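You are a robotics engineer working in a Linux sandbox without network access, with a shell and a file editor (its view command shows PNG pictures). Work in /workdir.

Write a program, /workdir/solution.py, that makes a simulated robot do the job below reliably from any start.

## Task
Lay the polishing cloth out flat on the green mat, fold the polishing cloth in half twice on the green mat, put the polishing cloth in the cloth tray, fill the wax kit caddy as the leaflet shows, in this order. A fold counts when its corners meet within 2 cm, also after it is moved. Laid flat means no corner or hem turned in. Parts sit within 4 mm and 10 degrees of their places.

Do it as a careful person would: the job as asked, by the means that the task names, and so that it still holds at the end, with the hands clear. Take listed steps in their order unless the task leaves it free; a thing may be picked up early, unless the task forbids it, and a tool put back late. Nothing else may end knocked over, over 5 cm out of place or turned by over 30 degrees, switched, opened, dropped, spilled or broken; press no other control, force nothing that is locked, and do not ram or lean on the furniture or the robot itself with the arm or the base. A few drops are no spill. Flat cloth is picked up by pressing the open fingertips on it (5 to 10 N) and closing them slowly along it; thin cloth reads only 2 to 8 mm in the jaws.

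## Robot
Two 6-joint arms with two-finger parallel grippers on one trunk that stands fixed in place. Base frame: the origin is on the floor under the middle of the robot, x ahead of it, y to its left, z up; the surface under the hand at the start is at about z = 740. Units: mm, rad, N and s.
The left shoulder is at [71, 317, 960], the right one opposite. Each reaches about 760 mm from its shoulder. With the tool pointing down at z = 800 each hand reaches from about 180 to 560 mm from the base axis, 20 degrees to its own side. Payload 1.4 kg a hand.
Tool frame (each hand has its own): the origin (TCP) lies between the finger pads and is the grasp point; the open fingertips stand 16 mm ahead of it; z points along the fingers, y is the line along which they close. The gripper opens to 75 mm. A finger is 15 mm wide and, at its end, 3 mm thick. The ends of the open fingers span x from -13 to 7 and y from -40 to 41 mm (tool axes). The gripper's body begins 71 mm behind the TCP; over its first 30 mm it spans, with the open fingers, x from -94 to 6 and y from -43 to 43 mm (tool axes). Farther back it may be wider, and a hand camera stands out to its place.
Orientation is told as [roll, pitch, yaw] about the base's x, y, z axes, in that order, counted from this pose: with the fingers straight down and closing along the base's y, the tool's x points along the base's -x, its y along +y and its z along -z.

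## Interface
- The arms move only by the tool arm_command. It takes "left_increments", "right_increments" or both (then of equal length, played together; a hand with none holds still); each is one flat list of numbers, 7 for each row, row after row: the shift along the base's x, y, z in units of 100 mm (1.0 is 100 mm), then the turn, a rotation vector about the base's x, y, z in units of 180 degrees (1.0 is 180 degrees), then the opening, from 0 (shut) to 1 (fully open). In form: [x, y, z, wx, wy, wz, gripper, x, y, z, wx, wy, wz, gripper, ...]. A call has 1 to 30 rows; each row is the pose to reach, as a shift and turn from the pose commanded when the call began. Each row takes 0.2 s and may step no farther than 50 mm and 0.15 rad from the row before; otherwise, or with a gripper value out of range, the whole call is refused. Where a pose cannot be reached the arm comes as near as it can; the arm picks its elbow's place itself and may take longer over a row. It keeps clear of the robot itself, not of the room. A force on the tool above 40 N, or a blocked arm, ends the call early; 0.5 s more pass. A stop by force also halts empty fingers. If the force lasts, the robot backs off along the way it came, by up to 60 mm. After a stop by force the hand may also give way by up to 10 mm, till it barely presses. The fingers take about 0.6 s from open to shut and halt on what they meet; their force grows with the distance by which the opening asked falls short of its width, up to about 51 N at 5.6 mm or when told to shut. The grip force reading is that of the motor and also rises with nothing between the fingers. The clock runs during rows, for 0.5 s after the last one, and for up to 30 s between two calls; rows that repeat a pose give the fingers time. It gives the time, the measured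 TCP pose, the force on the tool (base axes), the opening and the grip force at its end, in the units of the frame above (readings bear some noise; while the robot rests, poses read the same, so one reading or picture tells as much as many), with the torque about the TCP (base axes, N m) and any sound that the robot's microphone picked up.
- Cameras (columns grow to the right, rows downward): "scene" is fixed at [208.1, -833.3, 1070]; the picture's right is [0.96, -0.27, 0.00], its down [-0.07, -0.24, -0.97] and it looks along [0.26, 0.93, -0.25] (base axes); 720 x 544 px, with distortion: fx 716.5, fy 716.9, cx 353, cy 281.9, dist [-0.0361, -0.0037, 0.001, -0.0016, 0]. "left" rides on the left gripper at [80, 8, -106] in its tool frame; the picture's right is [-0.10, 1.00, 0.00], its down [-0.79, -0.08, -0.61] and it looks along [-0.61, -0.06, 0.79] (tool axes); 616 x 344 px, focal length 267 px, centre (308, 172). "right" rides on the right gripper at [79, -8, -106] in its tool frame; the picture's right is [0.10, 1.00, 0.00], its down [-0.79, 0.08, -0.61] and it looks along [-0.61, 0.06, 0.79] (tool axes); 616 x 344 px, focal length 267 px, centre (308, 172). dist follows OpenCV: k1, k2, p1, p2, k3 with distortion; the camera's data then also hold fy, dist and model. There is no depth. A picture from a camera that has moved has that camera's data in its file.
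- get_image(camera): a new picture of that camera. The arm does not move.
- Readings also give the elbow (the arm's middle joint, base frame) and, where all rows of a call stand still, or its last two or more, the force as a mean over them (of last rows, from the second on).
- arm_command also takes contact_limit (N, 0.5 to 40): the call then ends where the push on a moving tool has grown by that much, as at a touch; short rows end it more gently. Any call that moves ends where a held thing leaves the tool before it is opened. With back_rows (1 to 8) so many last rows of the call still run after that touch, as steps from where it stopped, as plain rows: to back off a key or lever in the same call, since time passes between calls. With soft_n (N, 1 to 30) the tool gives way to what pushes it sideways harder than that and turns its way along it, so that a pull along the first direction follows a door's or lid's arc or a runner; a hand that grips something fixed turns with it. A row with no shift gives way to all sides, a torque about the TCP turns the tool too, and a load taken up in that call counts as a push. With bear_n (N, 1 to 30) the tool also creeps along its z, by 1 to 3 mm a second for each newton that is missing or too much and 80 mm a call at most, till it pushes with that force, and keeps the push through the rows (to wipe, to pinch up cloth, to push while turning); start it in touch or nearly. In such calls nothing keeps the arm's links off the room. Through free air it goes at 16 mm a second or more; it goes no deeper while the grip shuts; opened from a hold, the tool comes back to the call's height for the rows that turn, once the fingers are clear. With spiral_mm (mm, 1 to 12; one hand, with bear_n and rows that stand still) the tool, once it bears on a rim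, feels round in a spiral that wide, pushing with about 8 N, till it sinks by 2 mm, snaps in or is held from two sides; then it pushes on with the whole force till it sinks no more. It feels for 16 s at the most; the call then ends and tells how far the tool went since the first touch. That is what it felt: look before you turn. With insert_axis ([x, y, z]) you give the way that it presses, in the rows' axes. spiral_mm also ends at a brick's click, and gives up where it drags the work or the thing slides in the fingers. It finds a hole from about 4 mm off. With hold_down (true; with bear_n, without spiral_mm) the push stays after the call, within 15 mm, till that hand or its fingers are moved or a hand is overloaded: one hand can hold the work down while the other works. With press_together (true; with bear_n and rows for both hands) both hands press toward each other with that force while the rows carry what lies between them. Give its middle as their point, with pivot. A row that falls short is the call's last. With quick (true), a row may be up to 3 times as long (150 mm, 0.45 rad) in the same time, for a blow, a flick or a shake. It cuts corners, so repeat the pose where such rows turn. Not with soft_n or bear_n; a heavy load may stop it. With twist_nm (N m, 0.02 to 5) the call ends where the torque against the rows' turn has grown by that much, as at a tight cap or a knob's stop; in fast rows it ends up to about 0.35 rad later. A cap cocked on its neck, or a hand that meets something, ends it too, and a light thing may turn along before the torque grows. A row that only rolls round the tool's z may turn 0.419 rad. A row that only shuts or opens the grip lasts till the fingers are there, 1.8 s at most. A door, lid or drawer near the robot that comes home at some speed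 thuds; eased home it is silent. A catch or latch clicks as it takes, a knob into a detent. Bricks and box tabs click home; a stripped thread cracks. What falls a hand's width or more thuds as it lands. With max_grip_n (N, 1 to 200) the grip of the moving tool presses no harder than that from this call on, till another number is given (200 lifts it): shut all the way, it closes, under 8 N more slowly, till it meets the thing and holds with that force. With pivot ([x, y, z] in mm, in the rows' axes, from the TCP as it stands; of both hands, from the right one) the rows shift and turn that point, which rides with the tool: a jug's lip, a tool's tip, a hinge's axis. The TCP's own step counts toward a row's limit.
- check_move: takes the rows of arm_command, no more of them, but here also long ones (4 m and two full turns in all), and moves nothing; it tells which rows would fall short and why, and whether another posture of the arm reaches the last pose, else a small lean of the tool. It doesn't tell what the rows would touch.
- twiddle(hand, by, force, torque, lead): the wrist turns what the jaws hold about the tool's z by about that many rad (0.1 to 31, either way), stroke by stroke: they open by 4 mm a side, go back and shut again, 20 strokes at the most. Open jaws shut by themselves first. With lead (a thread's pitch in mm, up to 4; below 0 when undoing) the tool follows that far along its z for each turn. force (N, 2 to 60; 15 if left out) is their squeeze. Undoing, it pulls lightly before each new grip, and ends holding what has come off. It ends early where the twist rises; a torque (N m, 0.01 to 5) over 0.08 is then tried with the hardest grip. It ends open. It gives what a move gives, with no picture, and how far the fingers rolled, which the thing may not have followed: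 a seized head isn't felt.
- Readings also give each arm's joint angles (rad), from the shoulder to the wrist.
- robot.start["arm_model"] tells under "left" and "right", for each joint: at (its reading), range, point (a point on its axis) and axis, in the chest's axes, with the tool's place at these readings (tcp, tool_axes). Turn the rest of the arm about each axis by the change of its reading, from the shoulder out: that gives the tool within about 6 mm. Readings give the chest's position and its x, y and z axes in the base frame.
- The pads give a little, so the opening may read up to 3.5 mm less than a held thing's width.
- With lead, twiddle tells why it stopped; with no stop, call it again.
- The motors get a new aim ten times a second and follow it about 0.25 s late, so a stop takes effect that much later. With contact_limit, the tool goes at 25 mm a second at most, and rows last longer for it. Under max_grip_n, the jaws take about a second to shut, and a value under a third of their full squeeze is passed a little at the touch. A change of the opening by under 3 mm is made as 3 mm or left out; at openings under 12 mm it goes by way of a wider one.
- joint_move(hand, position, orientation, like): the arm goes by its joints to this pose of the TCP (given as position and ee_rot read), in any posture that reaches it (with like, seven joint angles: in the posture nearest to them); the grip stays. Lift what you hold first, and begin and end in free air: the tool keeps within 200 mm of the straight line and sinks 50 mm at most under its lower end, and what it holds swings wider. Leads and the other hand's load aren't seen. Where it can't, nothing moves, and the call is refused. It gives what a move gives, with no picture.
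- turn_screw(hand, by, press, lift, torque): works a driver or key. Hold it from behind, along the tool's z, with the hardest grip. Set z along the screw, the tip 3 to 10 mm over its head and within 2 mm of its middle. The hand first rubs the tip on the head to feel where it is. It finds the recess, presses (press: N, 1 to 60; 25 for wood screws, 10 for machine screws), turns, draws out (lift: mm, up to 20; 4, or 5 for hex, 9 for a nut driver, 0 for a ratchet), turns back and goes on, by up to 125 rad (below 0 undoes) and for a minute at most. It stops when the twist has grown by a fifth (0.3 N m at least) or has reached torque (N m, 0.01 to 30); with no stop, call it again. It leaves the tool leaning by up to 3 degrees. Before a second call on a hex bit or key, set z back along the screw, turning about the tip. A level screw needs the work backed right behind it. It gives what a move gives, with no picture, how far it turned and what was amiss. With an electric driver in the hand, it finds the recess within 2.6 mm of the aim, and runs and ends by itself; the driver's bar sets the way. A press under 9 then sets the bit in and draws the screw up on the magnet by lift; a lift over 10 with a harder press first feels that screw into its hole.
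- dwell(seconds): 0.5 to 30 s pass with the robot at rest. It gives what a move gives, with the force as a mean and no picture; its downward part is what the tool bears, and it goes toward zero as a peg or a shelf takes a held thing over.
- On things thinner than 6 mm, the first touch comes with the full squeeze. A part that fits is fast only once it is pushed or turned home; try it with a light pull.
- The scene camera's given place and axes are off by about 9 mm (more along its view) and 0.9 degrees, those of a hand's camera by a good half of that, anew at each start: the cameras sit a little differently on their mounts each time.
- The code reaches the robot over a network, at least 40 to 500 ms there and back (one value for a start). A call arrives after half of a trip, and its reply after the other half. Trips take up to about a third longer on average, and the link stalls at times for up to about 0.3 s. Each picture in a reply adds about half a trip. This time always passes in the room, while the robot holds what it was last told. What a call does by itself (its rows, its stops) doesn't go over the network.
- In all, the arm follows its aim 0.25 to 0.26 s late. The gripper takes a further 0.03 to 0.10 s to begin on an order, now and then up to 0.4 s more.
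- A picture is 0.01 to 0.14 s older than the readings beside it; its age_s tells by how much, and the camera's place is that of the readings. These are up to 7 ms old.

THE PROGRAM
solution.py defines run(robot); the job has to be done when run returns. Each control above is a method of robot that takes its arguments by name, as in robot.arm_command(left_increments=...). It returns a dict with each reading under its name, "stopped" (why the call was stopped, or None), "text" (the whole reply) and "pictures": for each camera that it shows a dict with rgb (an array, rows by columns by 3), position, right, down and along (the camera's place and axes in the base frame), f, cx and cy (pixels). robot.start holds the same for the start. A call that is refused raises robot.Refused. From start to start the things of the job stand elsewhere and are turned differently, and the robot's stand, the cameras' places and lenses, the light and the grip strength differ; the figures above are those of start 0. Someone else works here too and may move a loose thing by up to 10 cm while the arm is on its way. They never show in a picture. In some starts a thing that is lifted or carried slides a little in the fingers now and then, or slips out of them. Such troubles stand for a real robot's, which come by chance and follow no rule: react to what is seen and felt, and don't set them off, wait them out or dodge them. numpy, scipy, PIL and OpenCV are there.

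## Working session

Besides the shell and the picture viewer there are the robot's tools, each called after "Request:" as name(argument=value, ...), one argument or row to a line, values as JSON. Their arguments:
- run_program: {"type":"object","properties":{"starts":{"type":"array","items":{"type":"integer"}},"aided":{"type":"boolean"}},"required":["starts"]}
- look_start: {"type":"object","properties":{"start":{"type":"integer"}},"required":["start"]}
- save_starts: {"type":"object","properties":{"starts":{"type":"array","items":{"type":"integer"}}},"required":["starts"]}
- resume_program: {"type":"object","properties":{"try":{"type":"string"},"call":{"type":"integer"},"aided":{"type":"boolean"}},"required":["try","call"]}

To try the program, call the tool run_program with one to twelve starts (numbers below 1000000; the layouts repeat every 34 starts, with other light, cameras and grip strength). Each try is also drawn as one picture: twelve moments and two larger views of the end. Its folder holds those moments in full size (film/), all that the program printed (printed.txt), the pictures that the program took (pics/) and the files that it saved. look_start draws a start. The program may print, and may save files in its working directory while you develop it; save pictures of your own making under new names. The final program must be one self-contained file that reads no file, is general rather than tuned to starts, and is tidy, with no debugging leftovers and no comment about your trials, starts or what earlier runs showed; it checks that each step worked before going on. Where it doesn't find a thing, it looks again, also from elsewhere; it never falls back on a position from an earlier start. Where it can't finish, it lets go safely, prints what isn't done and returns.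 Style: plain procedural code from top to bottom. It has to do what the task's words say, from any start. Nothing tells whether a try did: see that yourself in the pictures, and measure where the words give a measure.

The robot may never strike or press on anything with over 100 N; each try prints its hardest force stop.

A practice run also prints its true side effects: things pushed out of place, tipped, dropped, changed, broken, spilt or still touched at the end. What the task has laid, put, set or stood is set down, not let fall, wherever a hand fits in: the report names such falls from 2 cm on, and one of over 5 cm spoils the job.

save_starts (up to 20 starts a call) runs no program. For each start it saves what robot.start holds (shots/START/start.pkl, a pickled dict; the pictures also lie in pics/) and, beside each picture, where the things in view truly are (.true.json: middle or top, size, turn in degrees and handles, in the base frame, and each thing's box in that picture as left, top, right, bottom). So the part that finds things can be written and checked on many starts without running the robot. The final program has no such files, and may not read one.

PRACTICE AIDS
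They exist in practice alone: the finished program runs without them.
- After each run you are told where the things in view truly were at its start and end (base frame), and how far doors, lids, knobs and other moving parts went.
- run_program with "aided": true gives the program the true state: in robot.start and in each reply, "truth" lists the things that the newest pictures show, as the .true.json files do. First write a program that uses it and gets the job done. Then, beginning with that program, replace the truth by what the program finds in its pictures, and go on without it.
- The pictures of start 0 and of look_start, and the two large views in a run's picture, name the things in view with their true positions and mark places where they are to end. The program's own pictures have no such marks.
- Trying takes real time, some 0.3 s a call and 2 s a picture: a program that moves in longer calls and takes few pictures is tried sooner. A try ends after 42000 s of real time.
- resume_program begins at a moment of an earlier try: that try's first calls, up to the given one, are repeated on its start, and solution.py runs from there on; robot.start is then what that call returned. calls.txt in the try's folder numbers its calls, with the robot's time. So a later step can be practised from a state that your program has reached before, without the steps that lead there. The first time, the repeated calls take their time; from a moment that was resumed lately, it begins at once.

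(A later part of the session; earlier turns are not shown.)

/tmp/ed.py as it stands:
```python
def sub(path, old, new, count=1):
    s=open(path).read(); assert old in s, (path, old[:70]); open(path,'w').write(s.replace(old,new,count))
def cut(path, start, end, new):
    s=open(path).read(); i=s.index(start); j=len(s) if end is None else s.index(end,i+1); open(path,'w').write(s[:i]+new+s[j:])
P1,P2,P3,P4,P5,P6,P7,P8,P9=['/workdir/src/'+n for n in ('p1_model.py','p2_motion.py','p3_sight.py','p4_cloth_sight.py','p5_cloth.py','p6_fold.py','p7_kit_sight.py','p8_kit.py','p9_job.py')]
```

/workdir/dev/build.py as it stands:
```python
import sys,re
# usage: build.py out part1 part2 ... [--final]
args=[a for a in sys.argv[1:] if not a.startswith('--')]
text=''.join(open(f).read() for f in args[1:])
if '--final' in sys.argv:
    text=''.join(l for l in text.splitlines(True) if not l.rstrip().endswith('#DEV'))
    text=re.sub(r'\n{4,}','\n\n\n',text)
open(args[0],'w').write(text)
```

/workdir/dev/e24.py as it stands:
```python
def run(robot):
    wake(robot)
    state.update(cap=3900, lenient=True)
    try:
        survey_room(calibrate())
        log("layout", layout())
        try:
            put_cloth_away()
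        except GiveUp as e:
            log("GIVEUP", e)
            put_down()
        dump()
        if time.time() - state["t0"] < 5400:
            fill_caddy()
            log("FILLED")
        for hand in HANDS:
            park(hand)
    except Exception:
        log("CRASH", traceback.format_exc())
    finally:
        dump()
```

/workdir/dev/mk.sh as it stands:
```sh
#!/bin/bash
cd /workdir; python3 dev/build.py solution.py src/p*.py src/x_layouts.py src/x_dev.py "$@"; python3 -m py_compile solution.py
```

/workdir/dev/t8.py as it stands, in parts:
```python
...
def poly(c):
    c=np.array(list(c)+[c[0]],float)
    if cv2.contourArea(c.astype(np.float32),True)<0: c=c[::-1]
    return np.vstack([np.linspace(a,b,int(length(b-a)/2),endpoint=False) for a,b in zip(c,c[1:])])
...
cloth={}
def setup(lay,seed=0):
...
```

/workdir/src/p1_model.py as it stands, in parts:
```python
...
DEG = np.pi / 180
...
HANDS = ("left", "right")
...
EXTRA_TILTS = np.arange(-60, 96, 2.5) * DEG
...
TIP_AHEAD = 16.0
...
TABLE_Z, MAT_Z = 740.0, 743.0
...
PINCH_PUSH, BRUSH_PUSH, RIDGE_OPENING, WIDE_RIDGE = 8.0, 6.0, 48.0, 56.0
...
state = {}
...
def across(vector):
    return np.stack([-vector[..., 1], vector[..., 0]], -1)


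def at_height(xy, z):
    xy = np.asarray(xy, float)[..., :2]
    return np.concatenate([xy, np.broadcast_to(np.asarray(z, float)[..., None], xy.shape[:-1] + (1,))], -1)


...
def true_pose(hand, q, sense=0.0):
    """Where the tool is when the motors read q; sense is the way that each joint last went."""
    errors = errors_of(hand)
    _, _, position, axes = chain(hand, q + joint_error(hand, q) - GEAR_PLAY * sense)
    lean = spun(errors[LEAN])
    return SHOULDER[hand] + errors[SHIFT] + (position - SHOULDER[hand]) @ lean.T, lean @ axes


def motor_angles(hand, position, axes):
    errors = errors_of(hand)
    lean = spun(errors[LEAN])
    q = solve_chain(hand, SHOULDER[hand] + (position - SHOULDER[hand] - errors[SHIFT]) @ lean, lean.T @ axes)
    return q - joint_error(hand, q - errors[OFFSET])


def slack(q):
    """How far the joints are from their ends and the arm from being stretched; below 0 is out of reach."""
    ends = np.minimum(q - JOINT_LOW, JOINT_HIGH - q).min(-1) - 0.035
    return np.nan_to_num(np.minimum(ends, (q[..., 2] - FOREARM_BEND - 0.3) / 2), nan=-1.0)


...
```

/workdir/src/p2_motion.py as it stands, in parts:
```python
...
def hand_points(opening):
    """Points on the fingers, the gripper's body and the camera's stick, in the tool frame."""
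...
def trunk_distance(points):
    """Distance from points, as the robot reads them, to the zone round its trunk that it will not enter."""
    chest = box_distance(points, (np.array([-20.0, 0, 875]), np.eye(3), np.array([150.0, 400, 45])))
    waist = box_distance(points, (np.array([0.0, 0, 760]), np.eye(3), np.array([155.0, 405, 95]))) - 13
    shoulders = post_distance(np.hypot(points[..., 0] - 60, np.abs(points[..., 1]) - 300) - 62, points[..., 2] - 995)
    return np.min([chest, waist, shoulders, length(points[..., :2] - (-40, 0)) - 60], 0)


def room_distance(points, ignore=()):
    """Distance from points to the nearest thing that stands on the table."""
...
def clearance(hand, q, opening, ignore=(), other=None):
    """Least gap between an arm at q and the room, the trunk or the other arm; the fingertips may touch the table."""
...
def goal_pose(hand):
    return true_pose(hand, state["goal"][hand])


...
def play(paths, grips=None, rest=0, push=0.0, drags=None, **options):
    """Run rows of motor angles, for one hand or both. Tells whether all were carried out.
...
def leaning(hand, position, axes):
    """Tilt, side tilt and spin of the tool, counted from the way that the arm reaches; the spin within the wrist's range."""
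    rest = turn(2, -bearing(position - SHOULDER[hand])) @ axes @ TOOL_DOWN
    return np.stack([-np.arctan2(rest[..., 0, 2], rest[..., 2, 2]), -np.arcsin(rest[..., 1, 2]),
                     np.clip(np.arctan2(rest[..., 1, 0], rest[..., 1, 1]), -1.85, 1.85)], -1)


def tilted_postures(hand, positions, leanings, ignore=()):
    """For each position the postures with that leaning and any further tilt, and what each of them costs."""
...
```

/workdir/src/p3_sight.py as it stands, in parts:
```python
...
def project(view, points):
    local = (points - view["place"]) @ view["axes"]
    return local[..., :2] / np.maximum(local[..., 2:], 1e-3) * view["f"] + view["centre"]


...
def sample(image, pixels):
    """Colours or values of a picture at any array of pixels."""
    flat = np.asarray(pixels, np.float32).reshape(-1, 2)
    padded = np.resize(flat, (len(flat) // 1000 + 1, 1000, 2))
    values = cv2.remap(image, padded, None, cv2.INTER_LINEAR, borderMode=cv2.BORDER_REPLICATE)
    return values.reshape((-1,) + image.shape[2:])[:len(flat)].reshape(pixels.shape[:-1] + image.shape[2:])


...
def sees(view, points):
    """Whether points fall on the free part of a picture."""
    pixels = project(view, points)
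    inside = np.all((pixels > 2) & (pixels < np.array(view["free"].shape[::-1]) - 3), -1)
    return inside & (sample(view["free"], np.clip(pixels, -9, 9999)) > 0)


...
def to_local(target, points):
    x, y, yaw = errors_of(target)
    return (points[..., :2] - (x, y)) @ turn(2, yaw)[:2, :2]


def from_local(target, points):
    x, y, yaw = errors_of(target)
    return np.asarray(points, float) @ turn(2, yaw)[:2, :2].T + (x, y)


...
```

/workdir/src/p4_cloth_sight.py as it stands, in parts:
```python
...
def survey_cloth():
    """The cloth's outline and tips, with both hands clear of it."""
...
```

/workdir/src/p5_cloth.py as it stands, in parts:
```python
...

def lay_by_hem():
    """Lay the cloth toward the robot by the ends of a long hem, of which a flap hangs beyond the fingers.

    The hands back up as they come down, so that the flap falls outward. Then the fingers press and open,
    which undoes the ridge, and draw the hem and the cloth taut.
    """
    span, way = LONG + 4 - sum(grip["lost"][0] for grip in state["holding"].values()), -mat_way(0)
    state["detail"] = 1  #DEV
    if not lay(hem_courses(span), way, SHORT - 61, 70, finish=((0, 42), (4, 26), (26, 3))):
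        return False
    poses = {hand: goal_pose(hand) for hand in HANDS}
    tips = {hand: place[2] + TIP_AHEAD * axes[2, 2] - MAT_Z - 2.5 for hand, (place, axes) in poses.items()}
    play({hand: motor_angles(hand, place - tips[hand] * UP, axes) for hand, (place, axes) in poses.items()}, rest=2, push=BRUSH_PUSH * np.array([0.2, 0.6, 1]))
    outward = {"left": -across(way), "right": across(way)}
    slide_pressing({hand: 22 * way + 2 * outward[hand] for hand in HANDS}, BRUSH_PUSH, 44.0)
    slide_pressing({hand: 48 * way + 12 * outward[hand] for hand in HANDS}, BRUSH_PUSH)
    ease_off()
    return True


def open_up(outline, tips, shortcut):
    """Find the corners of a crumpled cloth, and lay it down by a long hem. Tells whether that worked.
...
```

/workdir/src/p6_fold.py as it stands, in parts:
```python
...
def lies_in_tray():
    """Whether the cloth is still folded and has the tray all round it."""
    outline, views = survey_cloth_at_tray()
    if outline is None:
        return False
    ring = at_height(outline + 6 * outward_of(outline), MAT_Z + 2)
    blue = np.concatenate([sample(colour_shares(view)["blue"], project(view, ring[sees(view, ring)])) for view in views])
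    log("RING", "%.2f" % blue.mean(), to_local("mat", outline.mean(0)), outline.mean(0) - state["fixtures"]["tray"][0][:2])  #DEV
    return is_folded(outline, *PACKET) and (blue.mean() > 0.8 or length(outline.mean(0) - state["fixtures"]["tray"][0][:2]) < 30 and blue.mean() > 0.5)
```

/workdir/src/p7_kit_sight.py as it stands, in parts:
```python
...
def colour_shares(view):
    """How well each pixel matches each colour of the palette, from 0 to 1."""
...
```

```bash
cd /workdir && cat > /tmp/e5.py <<'EOF'
exec(open('/tmp/ed.py').read())
sub(P6,'''sample(colour_shares(view)["blue"], project(view, ring[sees(view, ring)])) for view in views])''','''sample(colour_shares(view)["blue"], np.clip(project(view, ring), -9, 9999))[sees(view, ring)] for view in views])''')
sub(P5,'''def lay_by_hem():''','''def touching_down(hand, shift):
    """The posture with the fingertips on the mat below them, tilted as little as is needed for them to slide on by a shift."""
    place, axes = goal_pose(hand)
    tips, points = at_height(place + TIP_AHEAD * axes[:, 2], MAT_Z + 2.5), place + np.outer([0, 1], at_height(shift, 0))
    options, costs = tilted_postures(hand, points, leaning(hand, points, axes))
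    usable = np.isfinite(costs).all(0)
    if usable.any():
        axes = true_pose(hand, options[0, usable][np.argmin(np.abs(EXTRA_TILTS[usable]))])[1]
    return motor_angles(hand, tips - TIP_AHEAD * axes[:, 2], axes)


def lay_by_hem():''')
cut(P5,'''    poses = {hand: goal_pose(hand) for hand in HANDS}
    tips = {hand: place[2]''','''    outward = {"left": -across(way)''','''    play({hand: touching_down(hand, 76 * way) for hand in HANDS}, rest=2, push=BRUSH_PUSH * np.array([0.2, 0.6, 1]))
''')
EOF
python3 /tmp/e5.py;  dev/mk.sh dev/e24.py && cd dev && time ONLY=open python3 t8.py 15 16 6 2 2>&1 | cut -c1-300; NOISE=12 SEED=3 ONLY=open python3 t8.py 15 16 6 2 2>&1 | cut -c1-300; time python3 t27.py 15 18 2>&1 | cut -c1-300 | tail
```

```text
15 [340. 100.] [] sim 159 cpu 7  V2 [ACT open,False] LAY V2 LAY V2 LAY LAY CUT2/7 V3
16 [340. 100.] [] sim 160 cpu 8  V2 [ACT open,False] LAY V2 LAY V2 LAY LAY V3
6 [340.   0.] [] sim 163 cpu 6  V2 [ACT open,False] LAY V2 LAY V2 LAY V2 LAY V2
2 [340. 150.] [] sim 160 cpu 6  V2 [ACT open,False] LAY V2 LAY sh[20,10,0,0,-10,0,0] BEYOND V2 LAY V2 LAY V2
15 [340. 100.] [] sim 159 cpu 6  V2 [ACT open,False] LAY V2 LAY V2 LAY LAY CUT2/7 V3
16 [340. 100.] [] sim 160 cpu 6  V2 [ACT open,False] LAY V2 LAY V2 LAY LAY V3
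6 [340.   0.] [] sim 162 cpu 6  V2 [ACT open,False] LAY V2 LAY V2 LAY V2 LAY V2
2 [340. 150.] [] sim 158 cpu 7  V2 [ACT open,False] LAY V2 LAY sh[20,10,0,0,-10,0,0] BEYOND V2 LAY V2 LAY V2
15 pol 0.0 t7 g81/78 L11,11 z744 | gla 0.1 t14 g42/24 L11,11 z743 | tir 0.4 t21 g32/21 L12,12 z741 | det 1.8 t35 g77/25 L20,20 z738 | car 1.9 t-7 g18/11 L11,11 z744 | buf 0.2 t14 g40/15 L11,11 z743 | wax 1.3 t28 g86/15 L11,11 z741 7s
18 pol 0.0 t7 g83/78 L11,11 z744 | gla 0.1 t14 g57/24 L11,11 z743 | tir 1.0 t28 g62/18 L12,12 z740 | det 1.8 t35 g77/26 L20,20 z738 | car 1.4 t0 g50/12 L11,11 z744 | buf 0.2 t14 g19/15 L11,11 z743 | wax 1.8 t28 g29/15 L11,11 z741 5s
real	0m14.627s
user	0m26.994s
sys	0m0.689s

real	0m12.958s
user	0m13.007s
sys	0m0.148s
```

```bash
cd /workdir/dev && cat > t31.py <<'EOF'
from t8 import *
lines=setup(15)
orig=S.slide_pressing
def sp(shifts,push,opening=None):
    for h,s in shifts.items():
        p,a=goal_pose(h)
        for k in (0,0.5,1):
            q=motor_angles(h,p+k*at_height(s,0),a); pos,ax=true_pose(h,q); pts=pos+hand_points(10.)@ax.T
            print(h,k,pos,leaning(h,p,a)/DEG,'slack %.2f'%slack(q),'clear %.0f'%clearance(h,q,10.,('arm',)),'room %.0f'%room_distance(pts).min(),'trunk %.0f'%trunk_distance(pts).min())
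    return orig(shifts,push,opening)
S.slide_pressing=sp
cloth['o']=poly(from_local('mat',[[-90,0],[0,90],[80,10],[10,-100]]))
open_up(*survey_cloth(),False)
print({k:to_local('mat',v['foot']).round().tolist() for k,v in state['parts'].items()})
EOF
python3 t31.py
```

```text
left 0 [314.9 258.3 759.7] [-27.5   0.  -80.7] slack 0.54 clear 19 room 19 trunk 133
left 0.5 [303.9 259.3 759.7] [-27.5   0.  -80.7] slack 0.57 clear 9 room 9 trunk 122
left 1 [292.9 260.3 759.7] [-27.5   0.  -80.7] slack 0.60 clear 4 room 4 trunk 111
right 0 [314.7 -78.6 761.4] [-0.1 -0.  49. ] slack 0.68 clear 57 room 57 trunk 100
right 0.5 [303.7 -79.6 761.4] [-0.1 -0.  49. ] slack 0.70 clear 56 room 56 trunk 89
right 1 [292.7 -80.6 761.4] [-0.1 -0.  49. ] slack 0.72 clear 55 room 55 trunk 78
left 0 [292.8 260.3 759.7] [-27.5  -0.2 -80.4] slack 0.60 clear 4 room 4 trunk 110
left 0.5 [268.8 266.3 759.7] [-27.5  -0.2 -80.4] slack 0.66 clear -5 room -5 trunk 86
left 1 [244.8 272.3 759.7] [-27.5  -0.2 -80.4] slack 0.68 clear -3 room -3 trunk 62
right 0 [292.6 -80.7 761.4] [-0.1 -0.  46.7] slack 0.72 clear 55 room 55 trunk 78
right 0.5 [268.6 -86.7 761.4] [-0.1 -0.  46.7] slack 0.77 clear 49 room 49 trunk 54
right 1 [244.6 -92.7 761.4] [-0.1 -0.  46.7] slack 0.82 clear 29 room 43 trunk 30
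{'polish bottle': [-25.0, 233.0], 'glass rinse bottle': [-71.0, 455.0], 'tire gel bottle': [-54.0, 376.0], 'detailing brush': [262.0, 231.0], 'car wax tin': [-139.0, 306.0], 'buffing pad': [-139.0, 464.0], 'waxing pad': [-118.0, 577.0]}
```

```bash
cd /workdir && dev/mk.sh dev/e24.py && python3 dev/build.py /tmp/final.py src/p*.py --final && python3 -m py_compile /tmp/final.py && python3 -m pyflakes /tmp/final.py 2>&1 | head; wc -l /tmp/final.py; mkdir -p dev/old/run_037 && cp src/p*.py dev/e24.py dev/old/run_037/
```

```text
python3.13: No module named pyflakes
2781 /tmp/final.py
```

Request:
run_program(
  starts=[6,15,2,32,18,11,28,26,19,22,1,20],
  aided=true,
)

```text
start 6: the program ran to its end; ended at 1401 s after 809 calls; force stops 0; side effects: none; picture: runs/037_start6/film.png
truly, at the start (base frame, mm): polishing cloth middle [341.0, 68.0, 762.0], its own corners [[376.0, 119.0, 744.0], [446.0, 52.0, 758.0], [257.0, 36.0, 744.0], [318.0, 134.0, 744.0]], 24% lying open; green mat top [340.0, 0.0, 743.0], turned -90.0 degrees; tray top [340.0, -355.0, 744.0], turned -90.0 degrees; wax kit caddy middle [447.0, 417.0, 755.0], turned 81.0 degrees; polish bottle middle [314.0, 347.0, 797.0], turned -54.0 degrees; glass rinse bottle middle [210.0, 431.0, 795.0], turned 132.0 degrees; tire gel bottle middle [319.0, 425.0, 790.0], turned 40.0 degrees; detailing brush middle [576.0, 262.0, 806.0], turned -82.0 degrees; car wax tin middle [225.0, 275.0, 763.0], turned -117.0 degrees; buffing pad middle [320.0, 574.0, 767.0], turned -76.0 degrees; waxing pad middle [177.0, 361.0, 767.0], turned -74.0 degrees; cloth tray middle [340.0, -355.0, 754.0], turned -90.0 degrees; drying block middle [576.0, 262.0, 755.0], turned -82.0 degrees
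truly, at the end (base frame, mm): polishing cloth middle [386.0, 3.0, 744.0], its own corners [[522.0, 190.0, 744.0], [544.0, -165.0, 749.0], [247.0, -184.0, 744.0], [226.0, 173.0, 744.0]], 100% lying open; green mat top [340.0, 0.0, 743.0], turned -90.0 degrees; tray top [328.0, -364.0, 744.0], turned -89.0 degrees; wax kit caddy middle [447.0, 416.0, 755.0], turned 82.0 degrees; polish bottle middle [403.0, 343.0, 805.0], turned -57.0 degrees; glass rinse bottle middle [411.0, 399.0, 803.0], turned 109.0 degrees; tire gel bottle middle [422.0, 461.0, 798.0], turned 33.0 degrees; detailing brush middle [432.0, 507.0, 810.0], turned -59.0 degrees; car wax tin middle [461.0, 338.0, 771.0], turned -48.0 degrees; buffing pad middle [473.0, 415.0, 775.0], turned -111.0 degrees; waxing pad middle [177.0, 361.0, 767.0], turned -74.0 degrees; leaflet middle [721.0, -29.0, 873.0], turned -100.0 degrees; cloth tray middle [328.0, -364.0, 754.0], turned -89.0 degrees; drying block middle [576.0, 262.0, 755.0], turned -82.0 degrees

start 15: the program ran to its end; ended at 1000 s after 569 calls; force stops 0; side effects: none; picture: runs/037_start15/film.png
truly, at the start (base frame, mm): polishing cloth middle [345.0, 138.0, 760.0], its own corners [[387.0, 200.0, 744.0], [457.0, 128.0, 754.0], [264.0, 113.0, 744.0], [322.0, 217.0, 744.0]], 27% lying open; green mat top [340.0, 100.0, 743.0], turned -90.0 degrees; tray top [340.0, -255.0, 744.0], turned -90.0 degrees; wax kit caddy middle [489.0, 512.0, 755.0], turned -5.0 degrees; polish bottle middle [315.0, 333.0, 797.0], turned -119.0 degrees; glass rinse bottle middle [269.0, 555.0, 795.0], turned -179.0 degrees; tire gel bottle middle [286.0, 476.0, 790.0], turned 103.0 degrees; detailing brush middle [602.0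, 331.0, 806.0], turned -57.0 degrees; car wax tin middle [201.0, 406.0, 763.0], turned -90.0 degrees; buffing pad middle [201.0, 564.0, 767.0], turned 52.0 degrees; waxing pad middle [222.0, 677.0, 767.0], turned -23.0 degrees; cloth tray middle [340.0, -255.0, 754.0], turned -90.0 degrees
truly, at the end (base frame, mm): polishing cloth middle [352.0, -242.0, 748.0], its own corners [[445.0, -180.0, 749.0], [444.0, -184.0, 745.0], [448.0, -190.0, 745.0], [427.0, -195.0, 776.0]], 27% lying open; green mat top [340.0, 100.0, 743.0], turned -90.0 degrees; tray top [340.0, -255.0, 744.0], turned -90.0 degrees; wax kit caddy middle [489.0, 512.0, 755.0], turned -5.0 degrees; polish bottle middle [409.0, 547.0, 805.0], turned -91.0 degrees; glass rinse bottle middle [468.0, 541.0, 803.0], turned 161.0 degrees; tire gel bottle middle [527.0, 536.0, 798.0], turned 93.0 degrees; detailing brush middle [576.0, 535.0, 810.0], turned -28.0 degrees; car wax tin middle [411.0, 489.0, 771.0], turned -160.0 degrees; buffing pad middle [488.0, 482.0, 775.0], turned 23.0 degrees; waxing pad middle [560.0, 476.0, 775.0], turned -32.0 degrees; drying block middle [602.0, 331.0, 755.0], turned -57.0 degrees; cloth tray middle [340.0, -255.0, 754.0], turned -90.0 degrees

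start 2: the program ran to its end; ended at 953 s after 522 calls; force stops 0; side effects: none; picture: runs/037_start2/film.png
truly, at the start (base frame, mm): polishing cloth middle [360.0, 182.0, 764.0], its own corners [[393.0, 230.0, 744.0], [458.0, 163.0, 760.0], [283.0, 141.0, 744.0], [343.0, 256.0, 744.0]], 27% lying open; green mat top [340.0, 150.0, 743.0], turned -90.0 degrees; tray top [340.0, -205.0, 744.0], turned -90.0 degrees; wax kit caddy middle [515.0, 562.0, 755.0], turned -155.0 degrees; polish bottle middle [380.0, 406.0, 797.0], turned 110.0 degrees; glass rinse bottle middle [315.0, 476.0, 795.0], turned -69.0 degrees; tire gel bottle middle [331.0, 599.0, 790.0], turned -42.0 degrees; detailing brush middle [576.0, 393.0, 806.0], turned -101.0 degrees; car wax tin middle [240.0, 410.0, 763.0], turned -86.0 degrees; buffing pad middle [251.0, 607.0, 767.0], turned 155.0 degrees; waxing pad middle [205.0, 516.0, 767.0], turned -77.0 degrees; cloth tray middle [340.0, -205.0, 754.0], turned -90.0 degrees; leaflet middle [665.0, 89.0, 873.0], turned -93.0 degrees
truly, at the end (base frame, mm): polishing cloth middle [317.0, 136.0, 755.0], its own corners [[352.0, 253.0, 744.0], [334.0, 243.0, 744.0], [239.0, 149.0, 744.0], [225.0, 165.0, 744.0]], 32% lying open; green mat top [340.0, 150.0, 743.0], turned -90.0 degrees; tray top [340.0, -205.0, 744.0], turned -90.0 degrees; wax kit caddy middle [515.0, 562.0, 755.0], turned -155.0 degrees; polish bottle middle [381.0, 405.0, 797.0], turned 86.0 degrees; glass rinse bottle middle [315.0, 476.0, 795.0], turned -69.0 degrees; tire gel bottle middle [331.0, 599.0, 790.0], turned -42.0 degrees; detailing brush middle [596.0, 405.0, 802.0], turned -91.0 degrees; car wax tin middle [240.0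, 410.0, 763.0], turned -86.0 degrees; buffing pad middle [251.0, 607.0, 767.0], turned 155.0 degrees; waxing pad middle [205.0, 516.0, 767.0], turned -77.0 degrees; cloth tray middle [340.0, -205.0, 754.0], turned -90.0 degrees

start 32: the program ran to its end; ended at 1015 s after 598 calls; force stops 0; side effects: none; picture: runs/037_start32/film.png
truly, at the start (base frame, mm): polishing cloth middle [351.0, -166.0, 765.0], its own corners [[389.0, -115.0, 744.0], [434.0, -184.0, 751.0], [250.0, -180.0, 744.0], [362.0, -96.0, 744.0]], 23% lying open; green mat top [390.0, -100.0, 743.0], turned -90.0 degrees; tray top [390.0, -455.0, 744.0], turned -90.0 degrees; wax kit caddy middle [589.0, 288.0, 755.0], turned -167.0 degrees; polish bottle middle [413.0, 309.0, 797.0], turned 121.0 degrees; glass rinse bottle middle [342.0, 318.0, 795.0], turned 74.0 degrees; tire gel bottle middle [403.0, 422.0, 790.0], turned 165.0 degrees; detailing brush middle [628.0, 145.0, 806.0], turned -123.0 degrees; car wax tin middle [531.0, 142.0, 763.0], turned 170.0 degrees; buffing pad middle [279.0, 392.0, 767.0], turned -119.0 degrees; waxing pad middle [289.0, 205.0, 767.0], turned -168.0 degrees; drying block middle [628.0, 145.0, 755.0], turned -123.0 degrees; cloth tray middle [390.0, -455.0, 754.0], turned -90.0 degrees
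truly, at the end (base frame, mm): polishing cloth middle [386.0, -444.0, 748.0], its own corners [[341.0, -346.0, 759.0], [351.0, -346.0, 755.0], [352.0, -350.0, 748.0], [350.0, -348.0, 762.0]], 28% lying open; tray top [390.0, -455.0, 744.0], turned -90.0 degrees; wax kit caddy middle [587.0, 286.0, 755.0], turned -168.0 degrees; polish bottle middle [674.0, 276.0, 805.0], turned 114.0 degrees; glass rinse bottle middle [611.0, 262.0, 803.0], turned 65.0 degrees; tire gel bottle middle [556.0, 247.0, 798.0], turned -159.0 degrees; detailing brush middle [509.0, 236.0, 810.0], turned -110.0 degrees; car wax tin middle [652.0, 330.0, 771.0], turned 132.0 degrees; buffing pad middle [576.0, 310.0, 775.0], turned 137.0 degrees; waxing pad middle [505.0, 298.0, 775.0], turned -74.0 degrees; cloth tray middle [390.0, -455.0, 754.0], turned -90.0 degrees

start 18: the program ran to its end; ended at 1583 s after 891 calls; force stops 0; side effects: none; picture: runs/037_start18/film.png
truly, at the start (base frame, mm): polishing cloth middle [314.0, 14.0, 763.0], its own corners [[347.0, 74.0, 744.0], [410.0, 12.0, 752.0], [219.0, -34.0, 744.0], [330.0, 86.0, 747.0]], 27% lying open; green mat top [390.0, 0.0, 743.0], turned -90.0 degrees; tray top [390.0, -355.0, 744.0], turned -90.0 degrees; wax kit caddy middle [542.0, 401.0, 755.0], turned -18.0 degrees; polish bottle middle [350.0, 289.0, 797.0], turned 30.0 degrees; glass rinse bottle middle [373.0, 419.0, 795.0], turned -71.0 degrees; tire gel bottle middle [328.0, 507.0, 790.0], turned 154.0 degrees; detailing brush middle [608.0, 237.0, 806.0], turned -112.0 degrees; car wax tin middle [513.0, 236.0, 763.0], turned 114.0 degrees; buffing pad middle [263.0, 435.0, 767.0], turned -37.0 degrees; waxing pad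 middle [263.0, 330.0, 767.0], turned -94.0 degrees; drying block middle [608.0, 237.0, 755.0], turned -112.0 degrees; cloth tray middle [390.0, -355.0, 754.0], turned -90.0 degrees
truly, at the end (base frame, mm): polishing cloth middle [375.0, 7.0, 745.0], its own corners [[497.0, 197.0, 745.0], [526.0, -147.0, 765.0], [238.0, -182.0, 744.0], [220.0, 133.0, 746.0]], 94% lying open; green mat top [390.0, 0.0, 743.0], turned -90.0 degrees; tray top [390.0, -355.0, 744.0], turned -90.0 degrees; wax kit caddy middle [542.0, 401.0, 755.0], turned -18.0 degrees; polish bottle middle [472.0, 453.0, 805.0], turned 52.0 degrees; glass rinse bottle middle [528.0, 434.0, 803.0], turned -75.0 degrees; tire gel bottle middle [584.0, 416.0, 798.0], turned 124.0 degrees; detailing brush middle [631.0, 401.0, 810.0], turned -63.0 degrees; car wax tin middle [463.0, 397.0, 771.0], turned 48.0 degrees; buffing pad middle [537.0, 372.0, 775.0], turned -132.0 degrees; waxing pad middle [605.0, 352.0, 775.0], turned -113.0 degrees; drying block middle [603.0, 238.0, 755.0], turned -112.0 degrees; leaflet middle [796.0, 121.0, 873.0], turned -91.0 degrees; cloth tray middle [390.0, -355.0, 754.0], turned -90.0 degrees
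solution.py:2170: RuntimeWarning: invalid value encountered in divide
  log("   solid", colours, to_local("mat", pose), "yaw %.1f" % (pose[2] / DEG), "match %.2f" % (total / area)[0], "area %.2f" % (area[0] / size ** 2))  #DEV

start 11: the program ran to its end; ended at 907 s after 509 calls; force stops 1, the hardest at 40 N; side effects: none; picture: runs/037_start11/film.png
truly, at the start (base frame, mm): polishing cloth middle [399.0, 140.0, 761.0], its own corners [[448.0, 189.0, 744.0], [494.0, 111.0, 754.0], [309.0, 128.0, 744.0], [421.0, 206.0, 755.0]], 28% lying open; green mat top [390.0, 100.0, 743.0], turned -90.0 degrees; tray top [390.0, -255.0, 744.0], turned -90.0 degrees; wax kit caddy middle [564.0, 542.0, 755.0], turned 125.0 degrees; polish bottle middle [287.0, 448.0, 797.0], turned -11.0 degrees; glass rinse bottle middle [485.0, 368.0, 795.0], turned 6.0 degrees; tire gel bottle middle [326.0, 585.0, 790.0], turned -135.0 degrees; detailing brush middle [624.0, 311.0, 806.0], turned -63.0 degrees; car wax tin middle [255.0, 365.0, 763.0], turned 3.0 degrees; buffing pad middle [357.0, 509.0, 767.0], turned 172.0 degrees; waxing pad middle [397.0, 376.0, 767.0], turned 150.0 degrees; cloth tray middle [390.0, -255.0, 754.0], turned -90.0 degrees; drying block middle [624.0, 311.0, 755.0], turned -63.0 degrees
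truly, at the end (base frame, mm): polishing cloth middle [398.0, -242.0, 748.0], its own corners [[481.0, -165.0, 748.0], [475.0, -165.0, 747.0], [475.0, -168.0, 745.0], [472.0, -170.0, 750.0]], 27% lying open; green mat top [390.0, 100.0, 743.0], turned -90.0 degrees; tray top [390.0, -255.0, 744.0], turned -90.0 degrees; wax kit caddy middle [564.0, 542.0, 755.0], turned 125.0 degrees; polish bottle middle [582.0, 460.0, 805.0], turned -25.0 degrees; glass rinse bottle middle [437.0, 370.0, 782.0], turned 20.0 degrees; tire gel bottle middle [326.0, 585.0, 790.0], turned -135.0 degrees; detailing brush middle [624.0, 311.0, 806.0], turned -63.0 degrees; car wax tin middle [255.0, 365.0, 763.0], turned 3.0 degrees; buffing pad middle [357.0, 509.0, 767.0], turned 172.0 degrees; waxing pad middle [384.0, 376.0, 767.0], turned 150.0 degrees; cloth tray middle [390.0, -255.0, 754.0], turned -90.0 degrees; drying block middle [624.0, 311.0, 755.0], turned -63.0 degrees

start 28: the program ran to its end; ended at 1376 s after 711 calls; force stops 0; side effects: none; picture: runs/037_start28/film.png
truly, at the start (base frame, mm): polishing cloth middle [367.0, -160.0, 763.0], its own corners [[386.0, -94.0, 744.0], [462.0, -149.0, 750.0], [279.0, -209.0, 746.0], [366.0, -77.0, 747.0]], 26% lying open; green mat top [440.0, -150.0, 743.0], turned -90.0 degrees; tray top [440.0, -505.0, 744.0], turned -90.0 degrees; wax kit caddy middle [541.0, 253.0, 755.0], turned -87.0 degrees; polish bottle middle [396.0, 166.0, 797.0], turned 30.0 degrees; glass rinse bottle middle [327.0, 278.0, 795.0], turned -47.0 degrees; tire gel bottle middle [486.0, 89.0, 790.0], turned -18.0 degrees; detailing brush middle [741.0, 52.0, 806.0], turned -118.0 degrees; car wax tin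 middle [318.0, 189.0, 763.0], turned -89.0 degrees; buffing pad middle [406.0, 325.0, 767.0], turned 119.0 degrees; waxing pad middle [418.0, 408.0, 767.0], turned -165.0 degrees
truly, at the end (base frame, mm): polishing cloth middle [486.0, -507.0, 755.0], its own corners [[463.0, -406.0, 755.0], [460.0, -412.0, 745.0], [469.0, -398.0, 745.0], [464.0, -401.0, 754.0]], 19% lying open; green mat top [440.0, -150.0, 743.0], turned -90.0 degrees; tray top [445.0, -506.0, 744.0], turned -91.0 degrees; wax kit caddy middle [540.0, 253.0, 755.0], turned -86.0 degrees; polish bottle middle [563.0, 332.0, 805.0], turned 65.0 degrees; glass rinse bottle middle [566.0, 275.0, 803.0], turned -53.0 degrees; tire gel bottle middle [570.0, 217.0, 798.0], turned 4.0 degrees; detailing brush middle [666.0, 212.0, 749.0], turned 52.0 degrees; car wax tin middle [505.0, 324.0, 771.0], turned -54.0 degrees; buffing pad middle [511.0, 249.0, 775.0], turned 65.0 degrees; waxing pad middle [516.0, 174.0, 775.0], turned 142.0 degrees; cloth tray middle [445.0, -506.0, 754.0], turned -91.0 degrees; drying block middle [737.0, 54.0, 755.0], turned -117.0 degrees
solution.py:2170: RuntimeWarning: invalid value encountered in divide
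  log("   solid", colours, to_local("mat", pose), "yaw %.1f" % (pose[2] / DEG), "match %.2f" % (total / area)[0], "area %.2f" % (area[0] / size ** 2))  #DEV

start 26: the program ran to its end; ended at 1109 s after 554 calls; force stops 0; side effects: none; picture: runs/037_start26/film.png
truly, at the start (base frame, mm): polishing cloth middle [388.0, -115.0, 766.0], its own corners [[379.0, -45.0, 744.0], [471.0, -80.0, 745.0], [307.0, -186.0, 744.0], [374.0, -54.0, 745.0]], 25% lying open; tray top [440.0, -405.0, 744.0], turned -90.0 degrees; wax kit caddy middle [644.0, 324.0, 755.0], turned 171.0 degrees; polish bottle middle [457.0, 211.0, 797.0], turned -174.0 degrees; glass rinse bottle middle [318.0, 467.0, 795.0], turned -76.0 degrees; tire gel bottle middle [686.0, 51.0, 790.0], turned 159.0 degrees; detailing brush middle [665.0, 170.0, 806.0], turned -105.0 degrees; car wax tin middle [433.0, 311.0, 763.0], turned 155.0 degrees; buffing pad middle [396.0, 393.0, 767.0], turned 175.0 degrees; waxing pad middle [296.0, 292.0, 767.0], turned 22.0 degrees; cloth tray middle [440.0, -405.0, 754.0], turned -90.0 degrees
truly, at the end (base frame, mm): polishing cloth middle [456.0, -434.0, 757.0], its own corners [[397.0, -348.0, 745.0], [513.0, -404.0, 745.0], [491.0, -375.0, 745.0], [441.0, -337.0, 745.0]], 24% lying open; green mat top [440.0, -50.0, 743.0], turned -90.0 degrees; tray top [440.0, -405.0, 744.0], turned -90.0 degrees; wax kit caddy middle [642.0, 325.0, 755.0], turned 172.0 degrees; polish bottle middle [718.0, 282.0, 805.0], turned -161.0 degrees; glass rinse bottle middle [657.0, 290.0, 803.0], turned -107.0 degrees; tire gel bottle middle [597.0, 298.0, 798.0], turned -172.0 degrees; detailing brush middle [548.0, 308.0, 810.0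], turned -95.0 degrees; car wax tin middle [717.0, 342.0, 771.0], turned 150.0 degrees; buffing pad middle [641.0, 355.0, 775.0], turned 125.0 degrees; waxing pad middle [569.0, 362.0, 775.0], turned 129.0 degrees; drying block middle [661.0, 171.0, 755.0], turned -105.0 degrees; cloth tray middle [440.0, -405.0, 754.0], turned -90.0 degrees; leaflet middle [836.0, 9.0, 873.0], turned -89.0 degrees

start 19: the program ran to its end; ended at 957 s after 504 calls; force stops 0; side effects: none; picture: runs/037_start19/film.png
truly, at the start (base frame, mm): polishing cloth middle [452.0, 128.0, 762.0], its own corners [[452.0, 198.0, 744.0], [541.0, 162.0, 747.0], [368.0, 70.0, 744.0], [358.0, 188.0, 744.0]], 29% lying open; green mat top [440.0, 100.0, 743.0], turned -90.0 degrees; tray top [440.0, -255.0, 744.0], turned -90.0 degrees; wax kit caddy middle [583.0, 592.0, 755.0], turned -121.0 degrees; polish bottle middle [401.0, 608.0, 797.0], turned 17.0 degrees; glass rinse bottle middle [309.0, 662.0, 795.0], turned -104.0 degrees; tire gel bottle middle [588.0, 362.0, 790.0], turned 121.0 degrees; detailing brush middle [658.0, 344.0, 806.0], turned -98.0 degrees; car wax tin middle [349.0, 372.0, 763.0], turned -154.0 degrees; buffing pad middle [414.0, 499.0, 767.0], turned -99.0 degrees; waxing pad middle [444.0, 392.0, 767.0], turned -4.0 degrees; cloth tray middle [440.0, -255.0, 754.0], turned -90.0 degrees; drying block middle [658.0, 344.0, 755.0], turned -98.0 degrees
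truly, at the end (base frame, mm): polishing cloth middle [431.0, 102.0, 747.0], its own corners [[422.0, 218.0, 748.0], [423.0, 214.0, 746.0], [437.0, 201.0, 744.0], [442.0, 192.0, 761.0]], 28% lying open; green mat top [440.0, 100.0, 743.0], turned -90.0 degrees; tray top [440.0, -255.0, 744.0], turned -90.0 degrees; wax kit caddy middle [583.0, 592.0, 755.0], turned -121.0 degrees; polish bottle middle [401.0, 608.0, 797.0], turned 17.0 degrees; glass rinse bottle middle [309.0, 662.0, 795.0], turned -104.0 degrees; tire gel bottle middle [588.0, 362.0, 790.0], turned 121.0 degrees; detailing brush middle [658.0, 344.0, 806.0], turned -98.0 degrees; car wax tin middle [349.0, 372.0, 763.0], turned -154.0 degrees; buffing pad middle [414.0, 499.0, 767.0], turned -99.0 degrees; waxing pad middle [444.0, 392.0, 767.0], turned -4.0 degrees; cloth tray middle [440.0, -255.0, 754.0], turned -90.0 degrees

start 22: the program ran to its end; ended at 1597 s after 934 calls; force stops 0; side effects: none; picture: runs/037_start22/film.png
truly, at the start (base frame, mm): polishing cloth middle [421.0, 269.0, 761.0], its own corners [[453.0, 328.0, 744.0], [526.0, 259.0, 755.0], [322.0, 226.0, 744.0], [386.0, 346.0, 744.0]], 25% lying open; green mat top [440.0, 250.0, 743.0], turned -90.0 degrees; tray top [440.0, -105.0, 744.0], turned -90.0 degrees; wax kit caddy middle [523.0, 600.0, 755.0], turned -84.0 degrees; polish bottle middle [328.0, 576.0, 797.0], turned 75.0 degrees; glass rinse bottle middle [366.0, 686.0, 795.0], turned -177.0 degrees; tire gel bottle middle [395.0, 537.0, 790.0], turned 39.0 degrees; detailing brush middle [674.0, 400.0, 806.0], turned -107.0 degrees; car wax tin middle [450.0, 796.0, 763.0], turned -177.0 degrees; buffing pad middle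 [294.0, 656.0, 767.0], turned -65.0 degrees; waxing pad middle [328.0, 779.0, 767.0], turned 32.0 degrees; cloth tray middle [440.0, -105.0, 754.0], turned -90.0 degrees
truly, at the end (base frame, mm): polishing cloth middle [424.0, 238.0, 746.0], its own corners [[408.0, 336.0, 750.0], [403.0, 338.0, 744.0], [405.0, 351.0, 745.0], [396.0, 345.0, 755.0]], 28% lying open; green mat top [440.0, 250.0, 743.0], turned -90.0 degrees; tray top [440.0, -105.0, 744.0], turned -90.0 degrees; wax kit caddy middle [520.0, 599.0, 755.0], turned -83.0 degrees; polish bottle middle [543.0, 683.0, 805.0], turned 66.0 degrees; glass rinse bottle middle [547.0, 621.0, 803.0], turned 163.0 degrees; tire gel bottle middle [553.0, 562.0, 798.0], turned 39.0 degrees; detailing brush middle [559.0, 512.0, 810.0], turned 165.0 degrees; car wax tin middle [482.0, 666.0, 771.0], turned 171.0 degrees; buffing pad middle [492.0, 590.0, 775.0], turned -87.0 degrees; waxing pad middle [501.0, 518.0, 775.0], turned -21.0 degrees; drying block middle [674.0, 400.0, 755.0], turned -107.0 degrees; leaflet middle [831.0, 327.0, 873.0], turned -93.0 degrees
solution.py:2170: RuntimeWarning: invalid value encountered in divide
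  log("   solid", colours, to_local("mat", pose), "yaw %.1f" % (pose[2] / DEG), "match %.2f" % (total / area)[0], "area %.2f" % (area[0] / size ** 2))  #DEV

start 1: the program ran to its end; ended at 1020 s after 520 calls; force stops 0; side effects: none; picture: runs/037_start1/film.png
truly, at the start (base frame, mm): polishing cloth middle [450.0, -166.0, 762.0], its own corners [[504.0, -107.0, 744.0], [541.0, -196.0, 750.0], [363.0, -160.0, 744.0], [467.0, -101.0, 745.0]], 25% lying open; green mat top [490.0, -200.0, 743.0], turned -90.0 degrees; tray top [490.0, -555.0, 744.0], turned -90.0 degrees; wax kit caddy middle [592.0, 177.0, 755.0], turned -96.0 degrees; polish bottle middle [457.0, 300.0, 797.0], turned -69.0 degrees; glass rinse bottle middle [369.0, 351.0, 795.0], turned 49.0 degrees; tire gel bottle middle [722.0, 157.0, 790.0], turned -87.0 degrees; detailing brush middle [722.0, 75.0, 806.0], turned -99.0 degrees; car wax tin middle [411.0, 77.0, 763.0], turned -35.0 degrees; buffing pad middle [435.0, 218.0, 767.0], turned 82.0 degrees; waxing pad middle [362.0, 187.0, 767.0], turned -89.0 degrees; cloth tray middle [490.0, -555.0, 754.0], turned -90.0 degrees
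truly, at the end (base frame, mm): polishing cloth middle [450.0, -166.0, 762.0], its own corners [[504.0, -107.0, 744.0], [541.0, -196.0, 750.0], [363.0, -160.0, 744.0], [467.0, -101.0, 745.0]], 25% lying open; green mat top [490.0, -200.0, 743.0], turned -90.0 degrees; tray top [490.0, -555.0, 744.0], turned -90.0 degrees; wax kit caddy middle [588.0, 178.0, 755.0], turned -96.0 degrees; polish bottle middle [624.0, 253.0, 805.0], turned -69.0 degrees; glass rinse bottle middle [618.0, 195.0, 803.0], turned 33.0 degrees; tire gel bottle middle [616.0, 138.0, 798.0], turned -104.0 degrees; detailing brush middle [606.0, 91.0, 810.0], turned -24.0 degrees; car wax tin middle [565.0, 253.0, 771.0], turned 2.0 degrees; buffing pad middle [559.0, 179.0, 775.0], turned 77.0 degrees; waxing pad middle [551.0, 107.0, 775.0], turned -91.0 degrees; drying block middle [718.0, 76.0, 755.0], turned -98.0 degrees; leaflet middle [874.0, -118.0, 873.0], turned -88.0 degrees; cloth tray middle [490.0, -555.0, 754.0], turned -90.0 degrees

start 20: the program ran to its end; ended at 1088 s after 583 calls; force stops 0; side effects: none; picture: runs/037_start20/film.png
truly, at the start (base frame, mm): polishing cloth middle [441.0, -142.0, 761.0], its own corners [[473.0, -82.0, 744.0], [537.0, -149.0, 750.0], [363.0, -154.0, 744.0], [430.0, -69.0, 757.0]], 25% lying open; green mat top [490.0, -100.0, 743.0], turned -90.0 degrees; tray top [490.0, -455.0, 744.0], turned -90.0 degrees; wax kit caddy middle [591.0, 258.0, 755.0], turned -88.0 degrees; polish bottle middle [477.0, 195.0, 797.0], turned -169.0 degrees; glass rinse bottle middle [406.0, 331.0, 795.0], turned -99.0 degrees; tire gel bottle middle [463.0, 261.0, 790.0], turned -7.0 degrees; detailing brush middle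 [748.0, 161.0, 806.0], turned -105.0 degrees; car wax tin middle [345.0, 177.0, 763.0], turned -85.0 degrees; buffing pad middle [473.0, 391.0, 767.0], turned -180.0 degrees; waxing pad middle [364.0, 258.0, 767.0], turned -56.0 degrees; cloth tray middle [490.0, -455.0, 754.0], turned -90.0 degrees
truly, at the end (base frame, mm): polishing cloth middle [509.0, -480.0, 757.0], its own corners [[453.0, -387.0, 749.0], [565.0, -463.0, 745.0], [448.0, -379.0, 745.0], [475.0, -372.0, 753.0]], 26% lying open; green mat top [490.0, -100.0, 743.0], turned -90.0 degrees; tray top [490.0, -455.0, 744.0], turned -90.0 degrees; wax kit caddy middle [591.0, 258.0, 755.0], turned -88.0 degrees; polish bottle middle [477.0, 195.0, 797.0], turned -169.0 degrees; glass rinse bottle middle [406.0, 331.0, 795.0], turned -99.0 degrees; tire gel bottle middle [463.0, 261.0, 790.0], turned -7.0 degrees; detailing brush middle [748.0, 161.0, 806.0], turned -105.0 degrees; car wax tin middle [345.0, 177.0, 763.0], turned -85.0 degrees; buffing pad middle [473.0, 391.0, 767.0], turned -180.0 degrees; waxing pad middle [364.0, 258.0, 767.0], turned -56.0 degrees; cloth tray middle [490.0, -455.0, 754.0], turned -90.0 degrees
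```

```bash
cd /workdir && for s in 6 15 2 32 18 11 28 26 19 22 1 20; do echo "== $s"; grep -E " (DONE|FLAT|FOLDED|STOWED|GIVEUP|CRASH|TROUBLE|RING|FILLED|ACT open)" runs/037_start$s/log.txt | awk '{t=$2; $1="";$2=""; printf "%s@%d;", $0, t/60} END{print ""}' | sed 's/  */ /g; s/DONE //g; s/ACT open False/o/g; s/ACT open True/oD/g; s/share //g' | cut -c1-700; done
```

```text
== 6
 o@4; open_up True@32; pull_taut True@34; pull_taut True@37; pull_taut True@39; oD@40; open_up False@41; pull_taut True@43; pull_taut True@45; o@45; open_up True@71; pull_taut True@74; pull_taut True@77; pull_taut True@79; GIVEUP the cloth could not be laid flat@80; CRASH Traceback (most recent call last):@107;
== 15
 o@4; open_up True@29; pull_taut True@31; pull_taut True@33; pull_taut True@36; FLAT@36; fold_lengthwise True@42; FOLDED 370.5 x 153.0 0.503@43; fold_crosswise True@58; FOLDED 189.4 x 155.7 0.263@58; stow True@64; RING 0.71 [ 7.7 -343. ] [ 7. 10.3]@65; FOLDED 184.6 x 155.2 0.252@65; STOWED@65; CRASH Traceback (most recent call last):@83;
== 2
 o@3; open_up False@18; oD@19; open_up False@27; o@28; open_up False@44; o@45; open_up True@70; pull_taut True@73; pull_taut True@75; pull_taut True@78; FLAT@78; fold_lengthwise True@82; FOLDED 365.4 x 151.6 0.496@83; fold_crosswise True@103; FOLDED 212.0 x 210.6 0.315@103; GIVEUP the cloth could not be laid flat@104;
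== 32
 o@3; open_up True@40; pull_taut True@42; FLAT@42; fold_lengthwise True@45; FOLDED 367.2 x 155.5 0.510@46; fold_crosswise True@59; FOLDED 188.5 x 164.0 0.257@60; stow True@66; RING 0.94 [ -3.6 -348.6] [-4.9 5.3]@66; FOLDED 186.2 x 159.7 0.262@66; STOWED@66; FILLED@87;
== 18
 o@3; open_up True@29; pull_taut True@32; oD@32; open_up False@34; pull_taut True@36; o@37; open_up True@64; pull_taut True@66; GIVEUP the cloth could not be laid flat@66; CRASH Traceback (most recent call last):@116;
== 11
 o@2; open_up False@20; oD@20; open_up False@28; o@28; open_up True@50; pull_taut True@52; pull_taut True@54; FLAT@55; fold_lengthwise True@58; FOLDED 364.9 x 154.5 0.501@59; fold_crosswise True@71; FOLDED 191.8 x 158.2 0.264@71; stow True@79; RING 0.88 [ 5.2 -342.4] [ 5.6 14.8]@79; FOLDED 185.0 x 154.0 0.254@79; STOWED@79; CRASH Traceback (most recent call last):@86;
== 28
 o@3; open_up True@33; pull_taut True@36; FLAT@36; fold_lengthwise True@41; FOLDED 365.7 x 155.2 0.499@42; fold_crosswise True@58; FOLDED 192.3 x 150.8 0.247@59; stow True@66; RING 0.90 [ 52.2 -354.3] [50.8 -0.5]@67; FOLDED 177.8 x 153.5 0.171@67; GIVEUP the cloth could not be laid flat@67; CRASH Traceback (most recent call last):@108;
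== 26
 o@3; open_up True@35; pull_taut True@38; FLAT@38; fold_lengthwise True@43; FOLDED 362.2 x 153.1 0.483@43; fold_crosswise True@66; FOLDED 164.1 x 160.6 0.204@67; stow True@76; RING 0.72 [ 16. -384.8] [ 14.5 -31.6]@77; FOLDED 189.4 x 152.6 0.233@77; GIVEUP the cloth could not be laid flat@77; CRASH Traceback (most recent call last):@103;
== 19
 o@2; open_up False@24; o@24; open_up False@45; o@45; open_up True@73; pull_taut True@76; pull_taut True@78; FLAT@79; fold_lengthwise True@83; FOLDED 363.3 x 152.3 0.494@84; fold_crosswise True@98; FOLDED 199.4 x 151.8 0.263@98; stow False@100; GIVEUP the cloth could not be laid flat@101;
== 22
 o@2; open_up True@28; pull_taut True@31; oD@31; open_up False@33; pull_taut False@34; o@34; open_up True@60; FLAT@60; fold_lengthwise True@64; FOLDED 366.0 x 153.6 0.499@64; fold_crosswise True@81; FOLDED 187.4 x 158.4 0.262@82; stow False@84; GIVEUP the cloth could not be laid flat@85; CRASH Traceback (most recent call last):@125;
== 1
 GIVEUP there is no place to fold the cloth@2; CRASH Traceback (most recent call last):@51;
== 20
 o@3; open_up False@21; o@21; open_up True@50; pull_taut True@52; o@53; open_up True@74; pull_taut True@76; pull_taut True@79; FLAT@80; fold_lengthwise True@85; FOLDED 366.7 x 154.3 0.505@85; fold_crosswise True@110; FOLDED 180.5 x 157.6 0.210@111; stow True@118; RING 0.75 [ 19.8 -379.3] [ 18.4 -26.4]@118; FOLDED 202.6 x 156.0 0.259@118; GIVEUP the cloth could not be laid flat@119;
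```

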